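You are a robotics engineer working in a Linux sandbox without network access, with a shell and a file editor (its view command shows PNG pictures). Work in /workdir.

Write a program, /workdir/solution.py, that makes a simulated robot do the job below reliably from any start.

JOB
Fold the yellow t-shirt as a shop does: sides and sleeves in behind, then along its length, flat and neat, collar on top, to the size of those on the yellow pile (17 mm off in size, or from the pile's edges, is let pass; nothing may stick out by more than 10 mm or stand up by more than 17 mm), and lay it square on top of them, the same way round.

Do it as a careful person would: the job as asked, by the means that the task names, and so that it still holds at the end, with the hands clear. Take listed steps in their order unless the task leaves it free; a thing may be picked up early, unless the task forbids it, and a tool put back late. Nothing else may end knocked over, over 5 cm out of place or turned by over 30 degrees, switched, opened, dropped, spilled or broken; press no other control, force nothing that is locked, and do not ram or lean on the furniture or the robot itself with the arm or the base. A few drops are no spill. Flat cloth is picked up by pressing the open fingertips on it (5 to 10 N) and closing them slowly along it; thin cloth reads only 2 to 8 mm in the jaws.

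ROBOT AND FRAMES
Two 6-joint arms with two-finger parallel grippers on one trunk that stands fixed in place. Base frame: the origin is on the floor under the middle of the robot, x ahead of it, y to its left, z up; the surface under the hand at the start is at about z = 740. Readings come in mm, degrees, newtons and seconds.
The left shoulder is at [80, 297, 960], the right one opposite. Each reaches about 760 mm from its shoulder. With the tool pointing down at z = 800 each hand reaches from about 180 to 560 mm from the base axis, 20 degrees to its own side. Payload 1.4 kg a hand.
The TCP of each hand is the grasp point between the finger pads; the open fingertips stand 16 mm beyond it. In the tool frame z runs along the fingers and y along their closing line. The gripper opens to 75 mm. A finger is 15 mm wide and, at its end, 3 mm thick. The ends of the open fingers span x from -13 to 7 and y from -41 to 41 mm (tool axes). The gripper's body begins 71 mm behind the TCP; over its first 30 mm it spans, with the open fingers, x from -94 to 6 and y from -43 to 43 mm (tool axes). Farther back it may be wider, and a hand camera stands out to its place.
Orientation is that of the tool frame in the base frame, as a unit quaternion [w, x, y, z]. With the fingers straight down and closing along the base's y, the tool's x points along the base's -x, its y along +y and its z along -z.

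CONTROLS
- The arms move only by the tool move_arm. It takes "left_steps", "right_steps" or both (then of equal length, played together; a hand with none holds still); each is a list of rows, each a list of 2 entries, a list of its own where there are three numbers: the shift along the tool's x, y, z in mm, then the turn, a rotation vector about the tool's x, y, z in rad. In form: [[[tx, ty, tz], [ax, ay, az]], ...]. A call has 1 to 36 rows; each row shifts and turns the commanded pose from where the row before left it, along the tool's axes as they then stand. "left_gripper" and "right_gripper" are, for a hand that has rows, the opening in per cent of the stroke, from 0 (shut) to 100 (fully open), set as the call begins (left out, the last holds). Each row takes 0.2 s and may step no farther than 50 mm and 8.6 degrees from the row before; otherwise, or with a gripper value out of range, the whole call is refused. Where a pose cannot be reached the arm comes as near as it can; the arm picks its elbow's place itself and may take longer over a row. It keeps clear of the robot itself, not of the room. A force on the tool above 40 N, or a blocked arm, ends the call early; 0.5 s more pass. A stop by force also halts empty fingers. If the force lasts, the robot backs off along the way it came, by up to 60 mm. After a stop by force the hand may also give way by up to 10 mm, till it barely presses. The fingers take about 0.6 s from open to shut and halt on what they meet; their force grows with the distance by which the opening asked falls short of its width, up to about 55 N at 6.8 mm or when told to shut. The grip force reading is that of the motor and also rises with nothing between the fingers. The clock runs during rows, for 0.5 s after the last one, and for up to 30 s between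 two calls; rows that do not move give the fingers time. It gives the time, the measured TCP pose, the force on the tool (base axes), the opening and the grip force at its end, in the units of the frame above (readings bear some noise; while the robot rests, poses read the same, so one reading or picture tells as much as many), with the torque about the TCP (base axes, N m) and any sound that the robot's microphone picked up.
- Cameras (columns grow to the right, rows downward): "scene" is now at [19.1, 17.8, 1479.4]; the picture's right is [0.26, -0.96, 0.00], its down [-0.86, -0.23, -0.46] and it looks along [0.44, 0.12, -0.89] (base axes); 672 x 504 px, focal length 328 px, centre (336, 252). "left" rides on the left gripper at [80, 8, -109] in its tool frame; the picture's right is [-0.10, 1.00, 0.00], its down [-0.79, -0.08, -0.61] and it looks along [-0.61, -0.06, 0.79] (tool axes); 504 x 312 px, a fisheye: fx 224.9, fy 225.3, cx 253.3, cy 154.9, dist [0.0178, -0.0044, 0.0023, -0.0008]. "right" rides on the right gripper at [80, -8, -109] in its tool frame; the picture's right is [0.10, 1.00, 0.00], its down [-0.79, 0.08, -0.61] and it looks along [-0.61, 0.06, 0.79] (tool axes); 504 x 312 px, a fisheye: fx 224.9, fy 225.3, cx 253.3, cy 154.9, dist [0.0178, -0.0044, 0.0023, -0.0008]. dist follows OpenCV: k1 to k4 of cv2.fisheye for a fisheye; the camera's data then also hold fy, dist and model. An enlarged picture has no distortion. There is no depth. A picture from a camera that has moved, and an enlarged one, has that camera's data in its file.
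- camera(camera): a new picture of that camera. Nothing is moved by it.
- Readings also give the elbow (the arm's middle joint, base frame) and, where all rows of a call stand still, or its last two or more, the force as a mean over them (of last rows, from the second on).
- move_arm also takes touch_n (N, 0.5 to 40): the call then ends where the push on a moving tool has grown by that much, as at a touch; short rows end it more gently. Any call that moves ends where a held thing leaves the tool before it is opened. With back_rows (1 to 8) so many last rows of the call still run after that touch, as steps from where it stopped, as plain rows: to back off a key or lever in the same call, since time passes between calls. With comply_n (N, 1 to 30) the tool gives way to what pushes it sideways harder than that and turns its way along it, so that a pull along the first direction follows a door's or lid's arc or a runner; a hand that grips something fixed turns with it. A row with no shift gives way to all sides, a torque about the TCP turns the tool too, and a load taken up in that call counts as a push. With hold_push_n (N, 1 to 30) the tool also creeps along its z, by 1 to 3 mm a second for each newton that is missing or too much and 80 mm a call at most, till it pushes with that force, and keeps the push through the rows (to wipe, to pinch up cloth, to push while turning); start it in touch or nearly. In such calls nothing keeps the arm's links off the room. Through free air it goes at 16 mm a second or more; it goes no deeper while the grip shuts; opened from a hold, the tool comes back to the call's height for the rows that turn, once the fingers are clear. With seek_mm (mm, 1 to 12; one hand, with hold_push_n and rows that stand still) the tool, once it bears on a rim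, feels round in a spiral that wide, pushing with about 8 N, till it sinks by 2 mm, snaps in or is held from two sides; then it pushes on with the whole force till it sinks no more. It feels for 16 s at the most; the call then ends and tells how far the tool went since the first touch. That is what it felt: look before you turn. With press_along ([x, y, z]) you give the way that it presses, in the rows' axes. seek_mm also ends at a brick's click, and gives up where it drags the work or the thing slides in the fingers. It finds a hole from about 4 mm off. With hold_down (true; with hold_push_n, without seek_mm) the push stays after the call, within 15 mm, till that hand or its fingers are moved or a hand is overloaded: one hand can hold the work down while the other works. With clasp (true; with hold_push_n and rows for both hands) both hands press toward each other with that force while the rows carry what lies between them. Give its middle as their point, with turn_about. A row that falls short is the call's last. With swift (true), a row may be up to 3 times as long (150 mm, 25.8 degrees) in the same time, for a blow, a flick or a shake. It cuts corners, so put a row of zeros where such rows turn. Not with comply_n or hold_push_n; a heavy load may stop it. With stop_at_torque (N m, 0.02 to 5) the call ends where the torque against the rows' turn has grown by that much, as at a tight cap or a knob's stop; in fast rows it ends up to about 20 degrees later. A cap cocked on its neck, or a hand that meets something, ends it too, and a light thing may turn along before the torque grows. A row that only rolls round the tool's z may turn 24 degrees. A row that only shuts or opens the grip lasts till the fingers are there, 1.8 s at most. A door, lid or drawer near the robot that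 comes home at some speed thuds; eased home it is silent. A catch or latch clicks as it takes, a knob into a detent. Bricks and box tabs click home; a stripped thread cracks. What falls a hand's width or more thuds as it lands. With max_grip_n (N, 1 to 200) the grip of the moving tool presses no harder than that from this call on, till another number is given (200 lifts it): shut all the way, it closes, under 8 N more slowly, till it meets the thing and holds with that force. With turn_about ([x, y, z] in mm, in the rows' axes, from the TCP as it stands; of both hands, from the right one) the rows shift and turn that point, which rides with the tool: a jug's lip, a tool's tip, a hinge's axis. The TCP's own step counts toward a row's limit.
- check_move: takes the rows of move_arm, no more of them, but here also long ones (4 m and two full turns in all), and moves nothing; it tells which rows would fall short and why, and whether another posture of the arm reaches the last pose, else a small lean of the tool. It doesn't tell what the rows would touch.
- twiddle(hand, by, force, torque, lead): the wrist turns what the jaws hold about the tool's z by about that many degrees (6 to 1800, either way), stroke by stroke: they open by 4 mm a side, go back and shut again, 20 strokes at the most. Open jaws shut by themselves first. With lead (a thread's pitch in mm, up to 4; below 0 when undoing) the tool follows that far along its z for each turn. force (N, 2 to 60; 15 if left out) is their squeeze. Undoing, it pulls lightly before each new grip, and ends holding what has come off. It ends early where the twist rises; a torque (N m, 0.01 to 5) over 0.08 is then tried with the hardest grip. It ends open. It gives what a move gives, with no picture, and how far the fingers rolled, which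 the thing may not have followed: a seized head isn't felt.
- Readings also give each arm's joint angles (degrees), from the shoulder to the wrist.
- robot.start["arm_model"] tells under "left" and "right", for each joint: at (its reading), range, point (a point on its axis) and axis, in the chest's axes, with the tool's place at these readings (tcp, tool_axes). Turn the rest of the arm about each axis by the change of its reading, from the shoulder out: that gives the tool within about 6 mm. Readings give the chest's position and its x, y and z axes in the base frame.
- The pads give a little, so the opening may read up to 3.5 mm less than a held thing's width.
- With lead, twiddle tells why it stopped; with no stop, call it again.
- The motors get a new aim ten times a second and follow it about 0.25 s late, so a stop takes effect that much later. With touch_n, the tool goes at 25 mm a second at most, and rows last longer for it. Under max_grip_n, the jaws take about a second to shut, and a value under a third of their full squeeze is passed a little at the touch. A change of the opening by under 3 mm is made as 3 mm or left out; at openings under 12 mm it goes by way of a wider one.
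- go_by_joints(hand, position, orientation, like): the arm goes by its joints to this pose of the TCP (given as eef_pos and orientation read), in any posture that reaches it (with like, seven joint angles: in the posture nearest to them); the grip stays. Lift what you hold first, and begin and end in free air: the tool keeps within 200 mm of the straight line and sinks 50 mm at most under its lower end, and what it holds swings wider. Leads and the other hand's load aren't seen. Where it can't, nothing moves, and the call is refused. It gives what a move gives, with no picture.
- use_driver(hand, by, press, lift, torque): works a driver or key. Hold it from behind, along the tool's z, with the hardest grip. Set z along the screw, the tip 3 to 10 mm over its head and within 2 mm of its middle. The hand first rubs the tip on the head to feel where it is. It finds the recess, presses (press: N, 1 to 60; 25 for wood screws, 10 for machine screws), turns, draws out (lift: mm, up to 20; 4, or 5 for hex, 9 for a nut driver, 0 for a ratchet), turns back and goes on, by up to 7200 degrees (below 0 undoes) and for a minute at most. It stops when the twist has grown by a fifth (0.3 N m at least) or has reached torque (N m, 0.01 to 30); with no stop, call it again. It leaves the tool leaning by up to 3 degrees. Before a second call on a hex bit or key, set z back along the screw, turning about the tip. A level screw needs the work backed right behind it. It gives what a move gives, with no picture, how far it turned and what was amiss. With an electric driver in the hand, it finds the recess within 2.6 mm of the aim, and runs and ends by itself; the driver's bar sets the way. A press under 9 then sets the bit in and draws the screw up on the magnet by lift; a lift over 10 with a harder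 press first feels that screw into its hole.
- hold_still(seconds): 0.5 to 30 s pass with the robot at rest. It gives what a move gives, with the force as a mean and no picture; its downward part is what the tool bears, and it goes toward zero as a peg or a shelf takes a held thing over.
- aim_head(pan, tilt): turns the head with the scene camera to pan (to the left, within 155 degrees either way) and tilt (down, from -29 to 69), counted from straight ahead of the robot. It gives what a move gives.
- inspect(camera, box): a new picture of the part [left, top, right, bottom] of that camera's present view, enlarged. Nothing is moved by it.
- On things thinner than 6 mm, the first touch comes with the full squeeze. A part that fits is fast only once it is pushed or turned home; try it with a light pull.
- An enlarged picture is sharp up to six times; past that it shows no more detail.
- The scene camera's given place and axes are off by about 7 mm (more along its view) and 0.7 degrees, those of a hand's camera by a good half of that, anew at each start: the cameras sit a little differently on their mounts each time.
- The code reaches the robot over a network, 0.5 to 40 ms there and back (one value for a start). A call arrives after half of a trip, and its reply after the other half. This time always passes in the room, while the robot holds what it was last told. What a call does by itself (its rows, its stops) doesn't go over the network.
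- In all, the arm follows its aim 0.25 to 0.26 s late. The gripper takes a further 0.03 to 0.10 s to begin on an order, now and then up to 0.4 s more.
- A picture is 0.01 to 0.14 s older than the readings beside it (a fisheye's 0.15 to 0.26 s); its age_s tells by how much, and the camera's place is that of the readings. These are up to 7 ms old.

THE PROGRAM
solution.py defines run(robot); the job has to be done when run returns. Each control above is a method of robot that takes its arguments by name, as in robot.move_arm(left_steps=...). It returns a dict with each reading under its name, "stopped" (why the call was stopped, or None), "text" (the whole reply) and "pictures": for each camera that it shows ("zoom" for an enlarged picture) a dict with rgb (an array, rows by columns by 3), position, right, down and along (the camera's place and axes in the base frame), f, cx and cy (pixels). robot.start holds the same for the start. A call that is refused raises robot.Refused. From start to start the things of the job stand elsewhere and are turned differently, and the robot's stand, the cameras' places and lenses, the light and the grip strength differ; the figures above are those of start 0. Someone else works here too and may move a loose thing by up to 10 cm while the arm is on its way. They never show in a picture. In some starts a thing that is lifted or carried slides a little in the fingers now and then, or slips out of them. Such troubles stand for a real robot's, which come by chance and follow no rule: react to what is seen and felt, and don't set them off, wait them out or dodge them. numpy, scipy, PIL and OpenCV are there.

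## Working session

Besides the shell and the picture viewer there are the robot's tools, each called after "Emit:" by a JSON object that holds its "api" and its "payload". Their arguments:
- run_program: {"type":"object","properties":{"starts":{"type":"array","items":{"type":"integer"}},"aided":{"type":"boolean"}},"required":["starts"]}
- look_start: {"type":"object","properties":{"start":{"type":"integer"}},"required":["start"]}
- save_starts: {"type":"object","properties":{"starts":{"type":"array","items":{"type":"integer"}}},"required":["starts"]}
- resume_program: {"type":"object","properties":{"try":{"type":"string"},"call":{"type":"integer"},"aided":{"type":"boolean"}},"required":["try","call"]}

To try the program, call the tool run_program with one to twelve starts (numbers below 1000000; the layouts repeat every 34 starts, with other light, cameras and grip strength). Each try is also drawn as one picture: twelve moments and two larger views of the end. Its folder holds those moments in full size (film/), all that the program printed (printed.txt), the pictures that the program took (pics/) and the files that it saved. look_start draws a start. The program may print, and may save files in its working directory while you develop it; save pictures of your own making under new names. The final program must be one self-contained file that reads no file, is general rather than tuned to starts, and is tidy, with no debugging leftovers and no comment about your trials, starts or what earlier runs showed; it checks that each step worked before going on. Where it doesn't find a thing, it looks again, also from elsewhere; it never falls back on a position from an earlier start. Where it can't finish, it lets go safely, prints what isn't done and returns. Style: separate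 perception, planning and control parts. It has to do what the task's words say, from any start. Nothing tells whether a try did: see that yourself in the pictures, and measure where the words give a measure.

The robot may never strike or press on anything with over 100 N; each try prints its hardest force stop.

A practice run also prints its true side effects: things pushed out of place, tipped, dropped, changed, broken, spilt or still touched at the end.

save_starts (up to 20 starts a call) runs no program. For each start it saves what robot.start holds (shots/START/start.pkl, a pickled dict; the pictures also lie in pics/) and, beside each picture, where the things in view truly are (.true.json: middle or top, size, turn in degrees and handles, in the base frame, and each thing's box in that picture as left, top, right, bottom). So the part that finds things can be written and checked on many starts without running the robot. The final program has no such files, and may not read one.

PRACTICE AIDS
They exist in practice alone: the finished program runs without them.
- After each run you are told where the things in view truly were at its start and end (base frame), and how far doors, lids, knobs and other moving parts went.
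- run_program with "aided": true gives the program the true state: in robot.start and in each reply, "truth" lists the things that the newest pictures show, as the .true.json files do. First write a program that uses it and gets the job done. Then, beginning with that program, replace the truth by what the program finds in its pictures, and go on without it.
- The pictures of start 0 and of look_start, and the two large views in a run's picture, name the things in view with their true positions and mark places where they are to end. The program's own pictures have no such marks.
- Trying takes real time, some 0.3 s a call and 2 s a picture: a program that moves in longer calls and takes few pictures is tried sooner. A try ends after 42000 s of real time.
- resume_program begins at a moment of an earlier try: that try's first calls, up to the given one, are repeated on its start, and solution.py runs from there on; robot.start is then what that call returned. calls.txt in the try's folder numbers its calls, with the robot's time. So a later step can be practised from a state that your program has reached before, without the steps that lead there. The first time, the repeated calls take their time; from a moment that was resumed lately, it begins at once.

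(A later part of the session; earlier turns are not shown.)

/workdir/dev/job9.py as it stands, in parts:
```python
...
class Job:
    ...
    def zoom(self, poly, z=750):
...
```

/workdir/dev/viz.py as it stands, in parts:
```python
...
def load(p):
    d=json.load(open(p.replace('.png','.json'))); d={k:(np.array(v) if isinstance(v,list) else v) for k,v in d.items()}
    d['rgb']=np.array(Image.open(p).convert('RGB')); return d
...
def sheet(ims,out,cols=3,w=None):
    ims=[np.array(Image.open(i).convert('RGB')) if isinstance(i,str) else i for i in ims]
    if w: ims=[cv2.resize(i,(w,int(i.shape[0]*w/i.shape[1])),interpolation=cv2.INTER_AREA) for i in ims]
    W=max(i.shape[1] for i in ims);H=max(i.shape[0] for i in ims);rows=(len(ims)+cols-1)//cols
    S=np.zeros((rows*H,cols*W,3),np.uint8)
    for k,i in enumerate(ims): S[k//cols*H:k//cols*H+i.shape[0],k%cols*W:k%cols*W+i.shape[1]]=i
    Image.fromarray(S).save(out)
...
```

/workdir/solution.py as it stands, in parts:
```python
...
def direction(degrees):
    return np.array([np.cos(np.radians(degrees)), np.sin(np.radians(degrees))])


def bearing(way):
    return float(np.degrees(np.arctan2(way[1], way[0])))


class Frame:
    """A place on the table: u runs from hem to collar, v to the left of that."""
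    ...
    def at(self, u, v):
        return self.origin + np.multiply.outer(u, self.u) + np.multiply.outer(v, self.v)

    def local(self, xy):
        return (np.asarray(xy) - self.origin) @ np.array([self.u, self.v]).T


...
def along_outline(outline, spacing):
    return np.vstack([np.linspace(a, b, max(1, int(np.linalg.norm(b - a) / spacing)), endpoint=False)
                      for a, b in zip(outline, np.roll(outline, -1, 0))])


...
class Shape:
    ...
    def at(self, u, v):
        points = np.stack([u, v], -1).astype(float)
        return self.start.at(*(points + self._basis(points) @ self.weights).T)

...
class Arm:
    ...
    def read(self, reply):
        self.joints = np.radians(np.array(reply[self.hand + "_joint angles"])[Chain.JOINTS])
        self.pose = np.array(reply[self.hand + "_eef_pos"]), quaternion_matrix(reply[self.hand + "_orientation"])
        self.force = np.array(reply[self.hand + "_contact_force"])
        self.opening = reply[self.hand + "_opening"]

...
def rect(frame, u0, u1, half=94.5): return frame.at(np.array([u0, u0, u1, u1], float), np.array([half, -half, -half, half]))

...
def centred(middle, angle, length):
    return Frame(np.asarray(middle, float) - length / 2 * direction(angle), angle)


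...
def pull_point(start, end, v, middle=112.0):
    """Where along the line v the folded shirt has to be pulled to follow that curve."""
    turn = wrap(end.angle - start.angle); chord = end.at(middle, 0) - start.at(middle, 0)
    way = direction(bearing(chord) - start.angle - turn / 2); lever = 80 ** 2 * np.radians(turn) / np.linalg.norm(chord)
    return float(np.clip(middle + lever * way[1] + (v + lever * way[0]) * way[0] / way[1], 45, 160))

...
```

View /tmp/b.png

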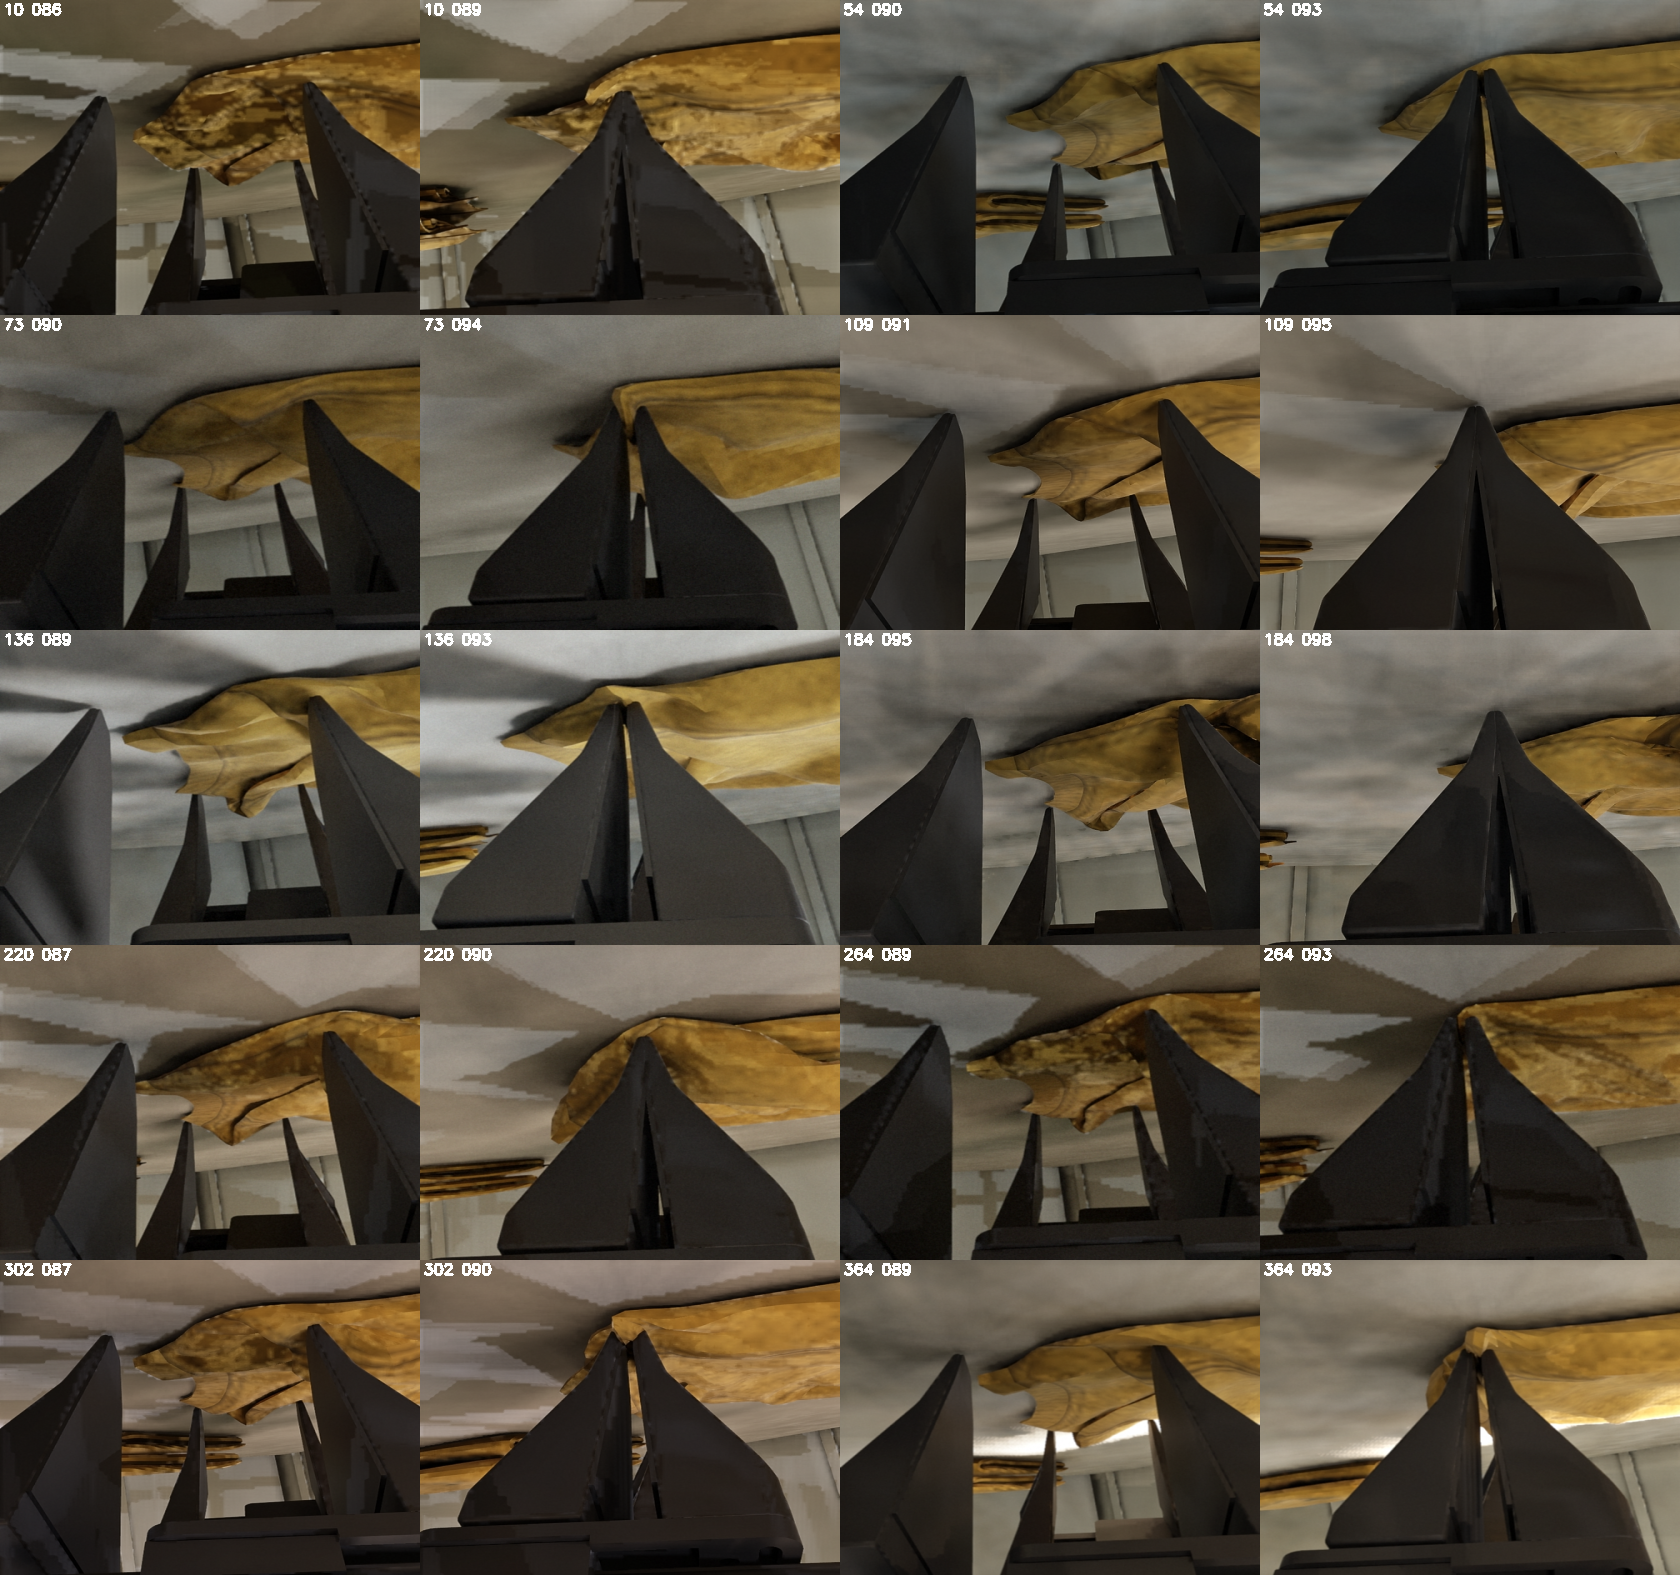

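```bash
cd /workdir/dev; python - <<'E'
import cv2,numpy as np,glob,json
from viz import sheet
from PIL import Image
ims=[]
for run,s in (('024',10),('024',136),('024',73),('024',109),('023',227),('023',14)):
    r=f'/workdir/runs/{run}_start{s}'
    fs=[f for f in sorted(glob.glob(r+'/pics/*zoom.png')) if json.load(open(f[:-4]+'.json'))['position'][2]>1300]
    for f in fs[-5:][:4] if run=='024' else fs[-5:][:4]:
        i=np.array(Image.open(f).convert('RGB')); i=cv2.resize(i,(420,315),interpolation=cv2.INTER_AREA); cv2.putText(i,f'{run} {s} '+f[-12:-9],(3,14),0,.5,(255,255,255),2); ims.append(i)
sheet(ims,'/tmp/b.png',4)
E
grep -A40 "^5:" /workdir/runs/023_start227/log.txt | grep -E "TRUTH|SLAB|tip" | cut -c1-230
```

```text
  TRUTH top 779 own [[460, 107, 751], [481, 36, 754], [455, 70, 753], [407, 104, 753]] neck [504, 70, 742] corners [[275, 81, 751], [359, -107, 761], [543, -24, 753], [452, 152, 771]]
  SLAB [363, -329, 771] 2 tilt 0
  SLAB [373, -324, 750] -1 tilt 0
    r tip=[433.2 -45.4 747.4] e=[-3.8 -1.   2.1] h/l/t=22/7/14 F=[0.9 0.4 8.6] o=53.7
    r tip=[432.8 -36.7 744.2] e=[ 5.1 -4.2  0.5] h/l/t=21/8/13 F=[-2.9 -3.5  9.6] o=7.0
    r tip=[ 352.9 -309.1  823.7] e=[-0.3 -1.4 -1.3] h/l/t=2/14/25 F=[-2.5  1.6 -0.2] o=6.1
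  TRUTH top 860 own [[442, -202, 755], [431, -266, 798], [416, -218, 781], [392, -187, 754]] neck [467, -252, 779] corners [[258, -167, 752], [301, -353, 797], [450, -349, 811], [452, -157, 765]]
  SLAB [363, -329, 771] 2 tilt 0
  SLAB [373, -324, 750] -1 tilt 0
    r tip=[ 357.7 -378.1  805.2] e=[ 3.1 -0.3 -2.8] h/l/t=3/15/27 F=[-2.4  3.3  0.1] o=6.1
  TRUTH top 841 own [[444, -241, 782], [437, -324, 796], [419, -273, 797], [391, -231, 774]] neck [471, -301, 783] corners [[261, -214, 777], [302, -413, 793], [462, -406, 790], [450, -204, 788]]
  SLAB [364, -346, 771] 2 tilt 0
  SLAB [373, -329, 750] -1 tilt 0
    r tip=[ 336.4 -388.9  799.7] e=[-4.8  3.1 -0.3] h/l/t=2/14/28 F=[1.  1.1 1.1] o=6.1
  TRUTH top 835 own [[440, -261, 792], [424, -342, 795], [410, -291, 797], [390, -245, 785]] neck [462, -321, 783] corners [[262, -216, 778], [282, -422, 791], [448, -424, 791], [450, -227, 805]]
  SLAB [364, -350, 771] 2 tilt 0
  SLAB [373, -330, 750] -1 tilt 0
    r tip=[ 341.2 -390.9  799.6] e=[-0.2 -1.7 -0.4] h/l/t=8/14/28 F=[-1.7  2.2  0. ] o=6.1
  TRUTH top 835 own [[439, -263, 793], [425, -344, 795], [409, -294, 798], [388, -248, 788]] neck [462, -323, 783] corners [[258, -224, 786], [285, -429, 793], [451, -425, 791], [446, -227, 799]]
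  SLAB [364, -350, 771] 2 tilt 0
  SLAB [373, -330, 750] -1 tilt 0
  TRUTH top 829 own [[440, -262, 792], [426, -344, 795], [410, -292, 797], [388, -247, 787]] neck [462, -322, 783] corners [[258, -222, 779], [283, -429, 792], [452, -425, 789], [448, -225, 802]]
  SLAB [364, -350, 771] 2 tilt 0
  SLAB [373, -330, 750] -1 tilt 0
    l tip=[148.6 542.7 998.7] e=[-1.4  2.7 -1.3] h/l/t=70/11/0 F=[1.2 2.2 1. ] o=67.7
```

View /tmp/b.png

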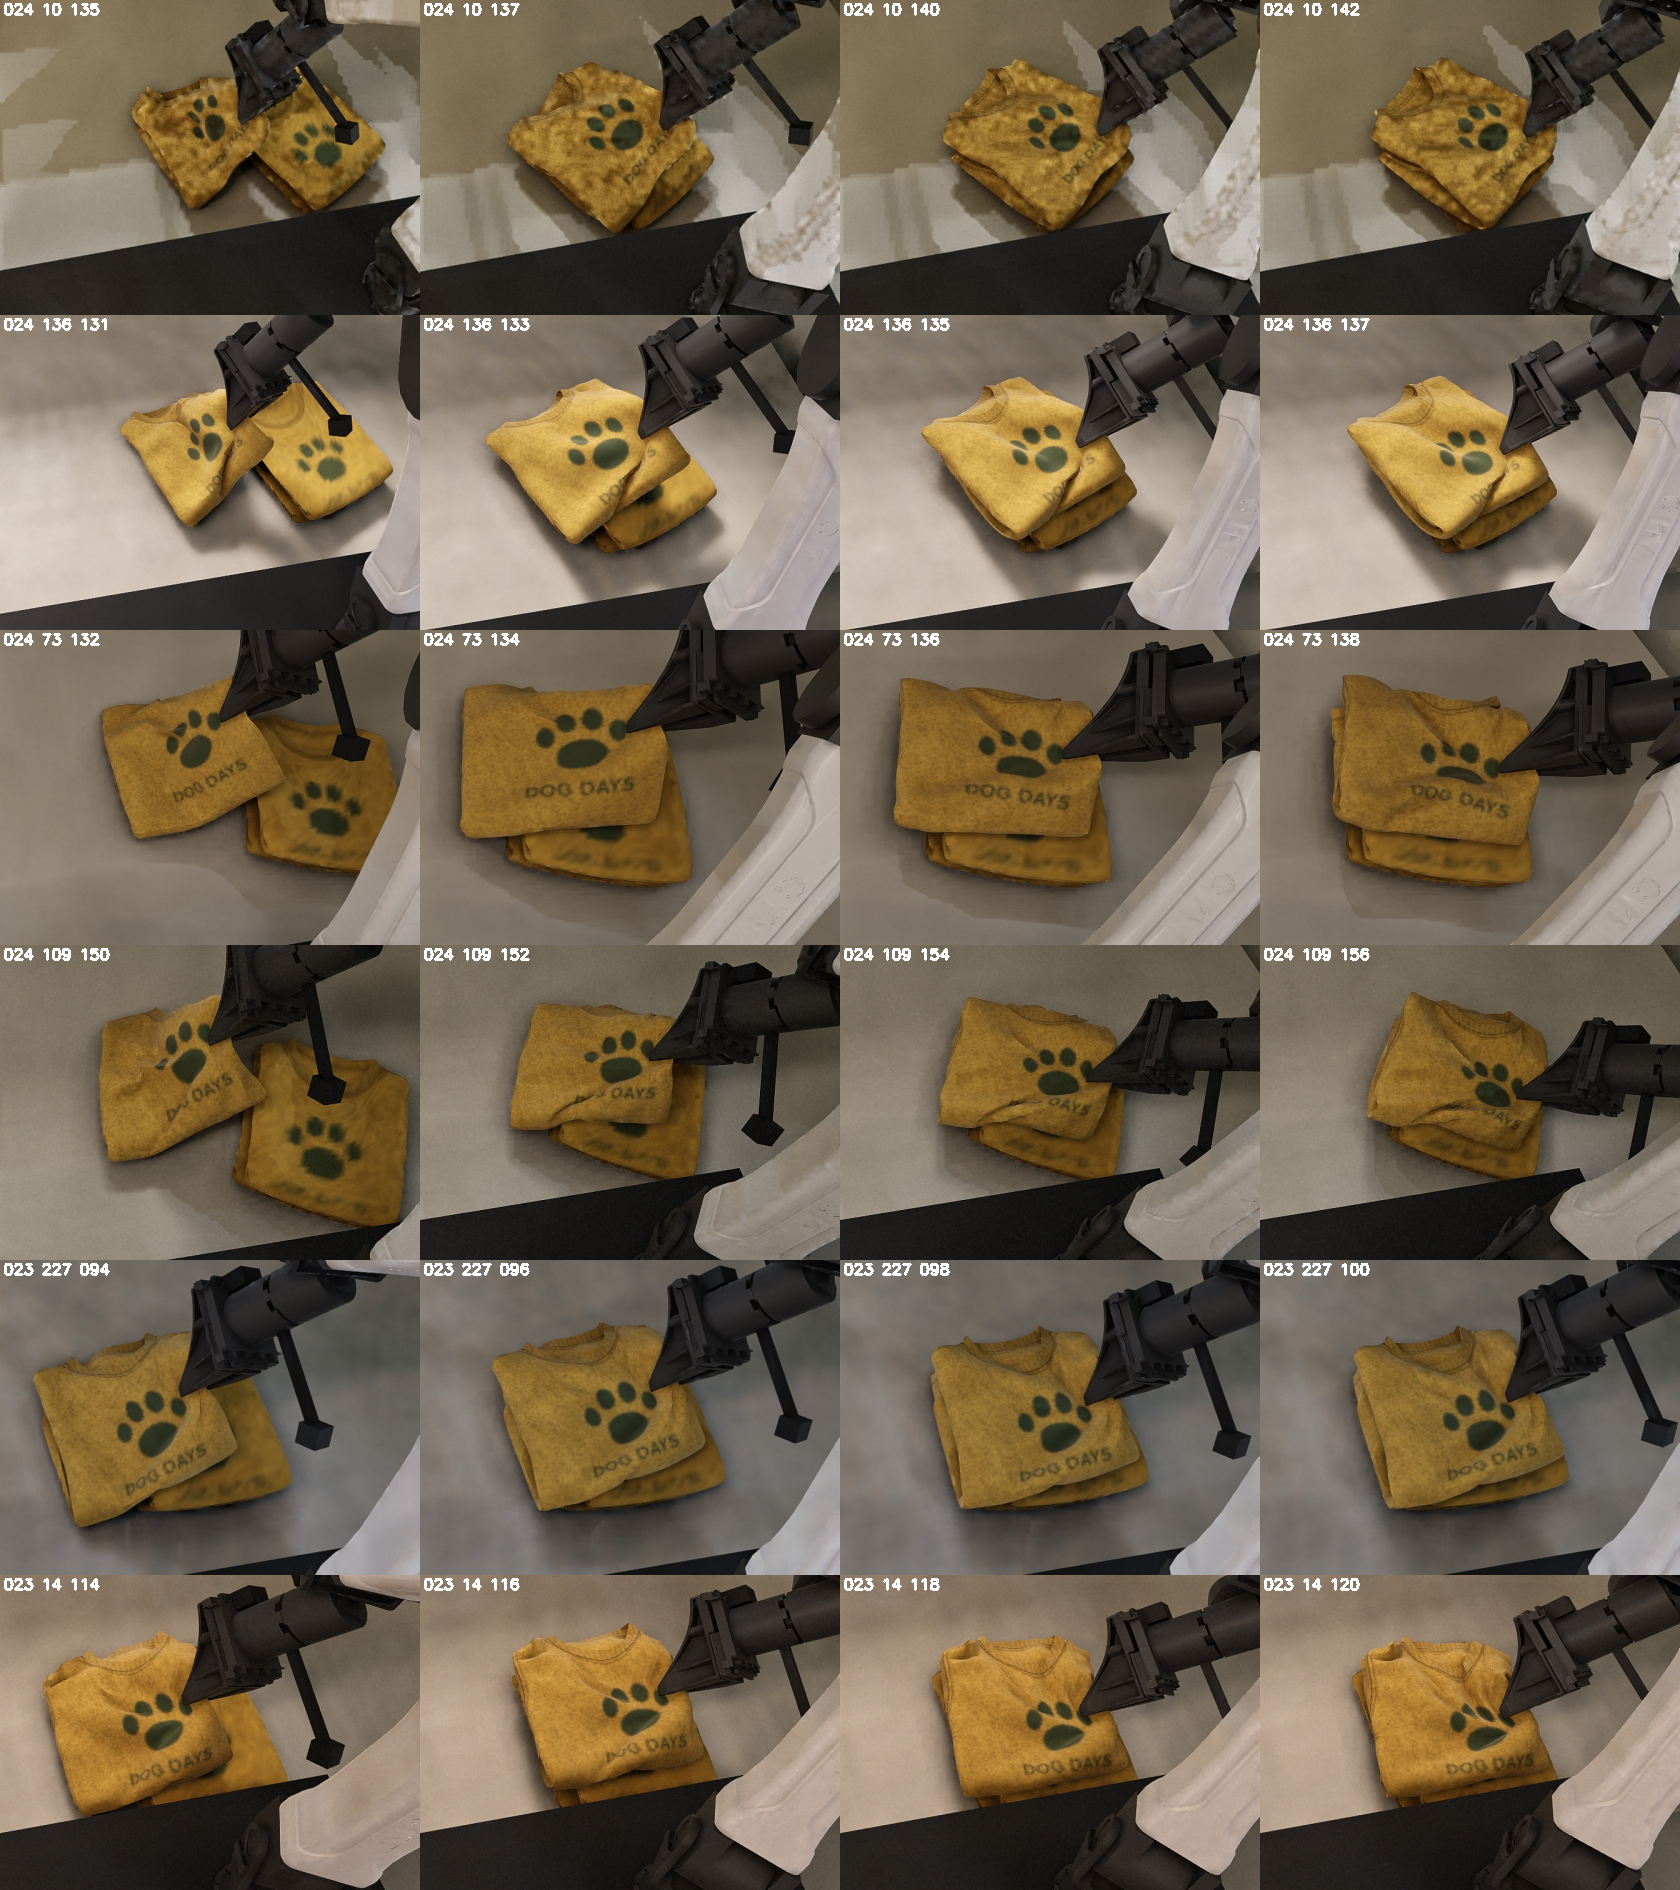

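```bash
cd /workdir/dev; cat > t37.py <<'E'
exec(open('/workdir/solution.py').read())
import json
piles={11:(409,-442,-17),24:(532,-420,-20)}
for s in range(34):
    t=json.load(open(f'/workdir/shots/{s}/pics/000_scene.true.json'))['things']
    f=[x for x in t if 'folded' in x['name']]
    if f: f=max(f,key=lambda x:x['centre'][2]); piles[s]=(*f['centre'][:2],f['yaw']+90)
base=np.array([60,-300.])
def back(T,g,delta,D):
    r=np.array(g)-(112,0); L=(r@r+6400)/np.linalg.norm(r); beta=bearing(r)
    hand,a=T.at(*g),T.angle
    for _ in range(20):
        hand=hand-D/20*direction(a+beta+delta); a-=np.degrees(np.sin(np.radians(delta))*D/20/L)
    return Frame(hand-Frame((0,0),a).at(*g),a)
def gap(S,T):
    a=along_outline(rect(S,0,225),8); l=T.local(a)-(112,0); d=np.abs(l)-(114,94); return np.where(d.max(1)<0,d.max(1),np.linalg.norm(np.maximum(d,0),axis=1)).min()
if __name__=='__main__':
  for s,(x,y,a) in sorted(piles.items(),key=lambda p:p[1][0]):
    T=centred((x,y),a,225); out=f'{s:2d} {x:4.0f} {y:5.0f} {a:4.0f} '
    K=centred((420,25),22,225)
    for g,deltas in (((50,-52),(0,-20)),((172,-52),(0,20))):
      for delta in deltas:
        for D in range(150,500,5):
            S=back(T,g,delta,D)
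            if gap(S,T)>12: break
        u=pull_point(K,S,-52); c=S.at(112,0)
        out+=f'| D{D} c({c[0]:4.0f},{c[1]:5.0f}) a{S.angle:4.0f} u{u:4.0f} R{np.linalg.norm(S.at(u,-52)-base):4.0f}/{np.linalg.norm(S.at(g[0],-65)-base):4.0f} x{rect(S,0,225)[:,0].min():4.0f}'
    print(out)
E
python t37.py
```

```text
14  275  -351    3 | D310 c( 501, -140) a   3 u 137 R 481/ 394 x 384| D295 c( 452, -140) a  39 u  82 R 414/ 392 x 306| D310 c(  30, -161) a   3 u  45 R 126/  85 x -87| D300 c(  76, -153) a -34 u  62 R 143/  67 x -70
26  308  -332   14 | D310 c( 490,  -81) a  14 u 134 R 495/ 410 x 358| D295 c( 442,  -91) a  50 u  58 R 410/ 410 x 297| D310 c(  31, -192) a  14 u  45 R  91/  75 x-100| D300 c(  74, -175) a -23 u  48 R 120/  61 x -65
 7  309  -401  -27 | D310 c( 611, -331) a -27 u 159 R 577/ 470 x 468| D295 c( 568, -307) a   9 u 124 R 531/ 464 x 443| D310 c( 192, -114) a -27 u  71 R 174/ 186 x  49| D300 c( 236, -129) a -64 u 129 R 190/ 169 x 101
21  310  -425  -20 | D310 c( 601, -319) a -20 u 152 R 566/ 464 x 463| D295 c( 556, -300) a  16 u 117 R 518/ 461 x 422| D310 c( 159, -154) a -20 u  60 R 119/ 148 x  21| D300 c( 204, -164) a -57 u 116 R 146/ 132 x  64
28  313  -513    6 | D310 c( 528, -290) a   6 u 122 R 485/ 418 x 407| D295 c( 479, -293) a  42 u  84 R 436/ 425 x 333| D310 c(  58, -336) a   6 u  45 R 113/ 114 x -63| D300 c( 104, -325) a -31 u  88 R  58/ 128 x -41
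10  317  -292   30 | D310 c( 423,   -1) a  30 u  58 R 410/ 402 x 278| D295 c( 379,  -23) a  66 u  45 R 391/ 403 x 247| D310 c(  12, -234) a  30 u  45 R  81/  54 x-132| D300 c(  49, -206) a  -7 u  45 R  97/  47 x -73
13  319  -362   -2 | D310 c( 563, -171) a  -2 u 150 R 544/ 444 x 448| D295 c( 514, -167) a  34 u 104 R 484/ 442 x 368| D310 c(  91, -151) a  -2 u  45 R 106/ 121 x -24| D300 c( 138, -147) a -39 u  82 R 133/ 106 x  -9
33  321  -425  -24 | D310 c( 619, -339) a -24 u 156 R 587/ 481 x 478| D295 c( 575, -317) a  12 u 122 R 539/ 477 x 446| D310 c( 189, -144) a -24 u  73 R 144/ 173 x  48| D300 c( 233, -158) a -61 u 126 R 171/ 157 x  96
 6  324  -461   28 | D310 c( 440, -174) a  28 u  90 R 391/ 358 x 296| D295 c( 395, -194) a  64 u  45 R 354/ 367 x 262| D310 c(  21, -392) a  28 u  45 R 185/ 129 x-122| D300 c(  59, -365) a  -9 u  61 R 124/ 147 x -66
22  328  -383    3 | D310 c( 554, -172) a   3 u 143 R 533/ 440 x 437| D295 c( 505, -172) a  39 u  97 R 473/ 440 x 359| D310 c(  83, -193) a   3 u  45 R  66/  98 x -34| D300 c( 129, -185) a -34 u  80 R  91/  87 x -17
29  337  -453   -1 | D310 c( 577, -258) a  -1 u 138 R 543/ 455 x 464| D295 c( 529, -255) a  35 u 100 R 489/ 457 x 383| D310 c( 106, -246) a  -1 u  45 R  22/ 105 x  -8| D300 c( 152, -241) a -38 u  95 R  54/ 104 x   6
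25  354  -352  -14 | D310 c( 632, -216) a -14 u 160 R 607/ 498 x 501| D295 c( 585, -202) a  22 u 125 R 560/ 493 x 446| D310 c( 175,  -98) a -14 u  45 R 172/ 201 x  44| D300 c( 221, -104) a -51 u 111 R 203/ 184 x  77
15  363  -464   18 | D310 c( 527, -201) a  18 u 119 R 492/ 428 x 391| D295 c( 480, -214) a  54 u  73 R 440/ 436 x 337| D310 c(  77, -343) a  18 u  45 R 118/ 128 x -59| D300 c( 119, -324) a -19 u  78 R  63/ 141 x -17
23  363  -329    2 | D310 c( 593, -122) a   2 u 160 R 597/ 486 x 478| D295 c( 544, -121) a  38 u 112 R 534/ 484 x 398| D310 c( 121, -134) a   2 u  45 R 111/ 161 x   6| D300 c( 167, -127) a -35 u  79 R 157/ 147 x  21
31  364  -472   26 | D310 c( 490, -189) a  26 u 105 R 450/ 403 x 348| D295 c( 445, -208) a  62 u  51 R 402/ 413 x 309| D310 c(  64, -392) a  26 u  45 R 172/ 152 x -78| D300 c( 103, -367) a -11 u  71 R 111/ 168 x -25
12  365  -348  -20 | D310 c( 656, -242) a -20 u 160 R 623/ 516 x 518| D295 c( 611, -223) a  16 u 132 R 585/ 509 x 477| D310 c( 214,  -77) a -20 u  50 R 210/ 235 x  76| D300 c( 259,  -87) a -57 u 129 R 237/ 218 x 119
 0  367  -370   20 | D310 c( 522, -102) a  20 u 130 R 520/ 441 x 384| D295 c( 475, -116) a  56 u  69 R 450/ 445 x 334| D310 c(  77, -260) a  20 u  45 R  42/  96 x -61| D300 c( 118, -239) a -17 u  64 R  26/  99 x -16
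 9  368  -305   12 | D310 c( 558,  -61) a  12 u 160 R 590/ 480 x 429| D295 c( 510,  -69) a  48 u  98 R 514/ 479 x 365| D310 c(  96, -155) a  12 u  45 R  82/ 143 x -33| D300 c( 140, -140) a -25 u  59 R 135/ 131 x  -1
 3  370  -378    6 | D310 c( 585, -155) a   6 u 149 R 575/ 476 x 464| D295 c( 536, -158) a  42 u 102 R 513/ 477 x 390| D310 c( 115, -201) a   6 u  45 R  41/ 128 x  -6| D300 c( 161, -190) a -31 u  83 R  94/ 121 x  16
 5  370  -526  -18 | D310 c( 657, -410) a -18 u 148 R 638/ 540 x 521| D295 c( 611, -392) a  18 u 117 R 589/ 541 x 475| D310 c( 209, -260) a -18 u  87 R 110/ 191 x  74| D300 c( 255, -269) a -55 u 126 R 161/ 185 x 113
17  371  -486   28 | D310 c( 487, -199) a  28 u 102 R 445/ 403 x 343| D295 c( 442, -219) a  64 u  48 R 401/ 414 x 309| D310 c(  68, -417) a  28 u  45 R 196/ 173 x -75| D300 c( 106, -390) a  -9 u  72 R 136/ 190 x -19
 1  373  -417    1 | D310 c( 607, -214) a   1 u 147 R 583/ 486 x 493| D295 c( 558, -212) a  37 u 106 R 526/ 487 x 411| D310 c( 135, -218) a   1 u  45 R  30/ 137 x  21| D300 c( 181, -212) a -36 u  95 R  95/ 131 x  35
19  380  -452  -28 | D310 c( 683, -387) a -28 u 160 R 659/ 550 x 540| D295 c( 641, -362) a   8 u 129 R 615/ 546 x 517| D310 c( 268, -163) a -28 u 103 R 200/ 236 x 125| D300 c( 311, -179) a -65 u 148 R 229/ 222 x 178
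 8  395  -349    0 | D310 c( 632, -150) a   0 u 160 R 628/ 517 x 520| D295 c( 583, -147) a  36 u 119 R 571/ 515 x 437| D310 c( 160, -146) a   0 u  45 R 107/ 183 x  48| D300 c( 206, -140) a -37 u  95 R 163/ 171 x  60
18  396  -285    4 | D310 c( 619,  -70) a   4 u 160 R 637/ 526 x 500| D295 c( 570,  -71) a  40 u 125 R 588/ 523 x 423| D310 c( 148,  -99) a   4 u  45 R 147/ 207 x  29| D300 c( 193,  -90) a -33 u  75 R 200/ 193 x  48
 2  404  -302  -13 | D310 c( 680, -161) a -13 u 160 R 659/ 552 x 549| D295 c( 633, -148) a  23 u 140 R 629/ 546 x 493| D310 c( 221,  -51) a -13 u  45 R 229/ 267 x  91| D300 c( 267,  -56) a -50 u 124 R 267/ 251 x 123
27  406  -446    0 | D310 c( 643, -247) a   0 u 148 R 619/ 521 x 531| D295 c( 594, -244) a  36 u 111 R 564/ 523 x 448| D310 c( 171, -243) a   0 u  52 R  52/ 171 x  59| D300 c( 217, -237) a -37 u 105 R 123/ 168 x  71
11  409  -442  -17 | D310 c( 694, -321) a -17 u 160 R 670/ 559 x 559| D295 c( 648, -304) a  19 u 126 R 620/ 557 x 511| D310 c( 244, -179) a -17 u  85 R 163/ 226 x 109| D300 c( 290, -187) a -54 u 133 R 210/ 214 x 147
 4  422  -376   16 | D310 c( 595, -119) a  16 u 147 R 600/ 504 x 461| D295 c( 547, -130) a  52 u  97 R 535/ 507 x 404| D310 c( 140, -246) a  16 u  45 R  33/ 156 x   7| D300 c( 183, -227) a -21 u  81 R  84/ 157 x  45
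32  452  -307  -12 | D310 c( 725, -161) a -12 u 160 R 706/ 598 x 596| D295 c( 678, -149) a  24 u 145 R 680/ 592 x 537| D310 c( 265,  -60) a -12 u  47 R 241/ 299 x 135| D300 c( 311,  -64) a -49 u 143 R 293/ 283 x 166
16  479  -476   14 | D310 c( 661, -225) a  14 u 140 R 641/ 556 x 529| D295 c( 613, -235) a  50 u 103 R 587/ 563 x 468| D310 c( 202, -336) a  14 u  55 R 141/ 232 x  71| D300 c( 245, -319) a -23 u 101 R 167/ 239 x 106
30  484  -344  -20 | D310 c( 775, -238) a -20 u 160 R 742/ 635 x 637| D295 c( 730, -219) a  16 u 147 R 720/ 628 x 596| D310 c( 333,  -73) a -20 u 113 R 312/ 340 x 195| D300 c( 378,  -83) a -57 u 160 R 335/ 324 x 238
20  526  -349  -16 | D310 c( 809, -223) a -16 u 160 R 781/ 672 x 675| D295 c( 763, -207) a  20 u 149 R 757/ 667 x 625| D310 c( 356,  -89) a -16 u 118 R 329/ 361 x 223| D300 c( 402,  -96) a -53 u 160 R 356/ 347 x 259
24  532  -420  -20 | D310 c( 823, -314) a -20 u 160 R 794/ 684 x 685| D295 c( 778, -295) a  16 u 143 R 763/ 680 x 644| D310 c( 381, -149) a -20 u 127 R 331/ 362 x 243| D300 c( 426, -159) a -57 u 160 R 356/ 349 x 286
```

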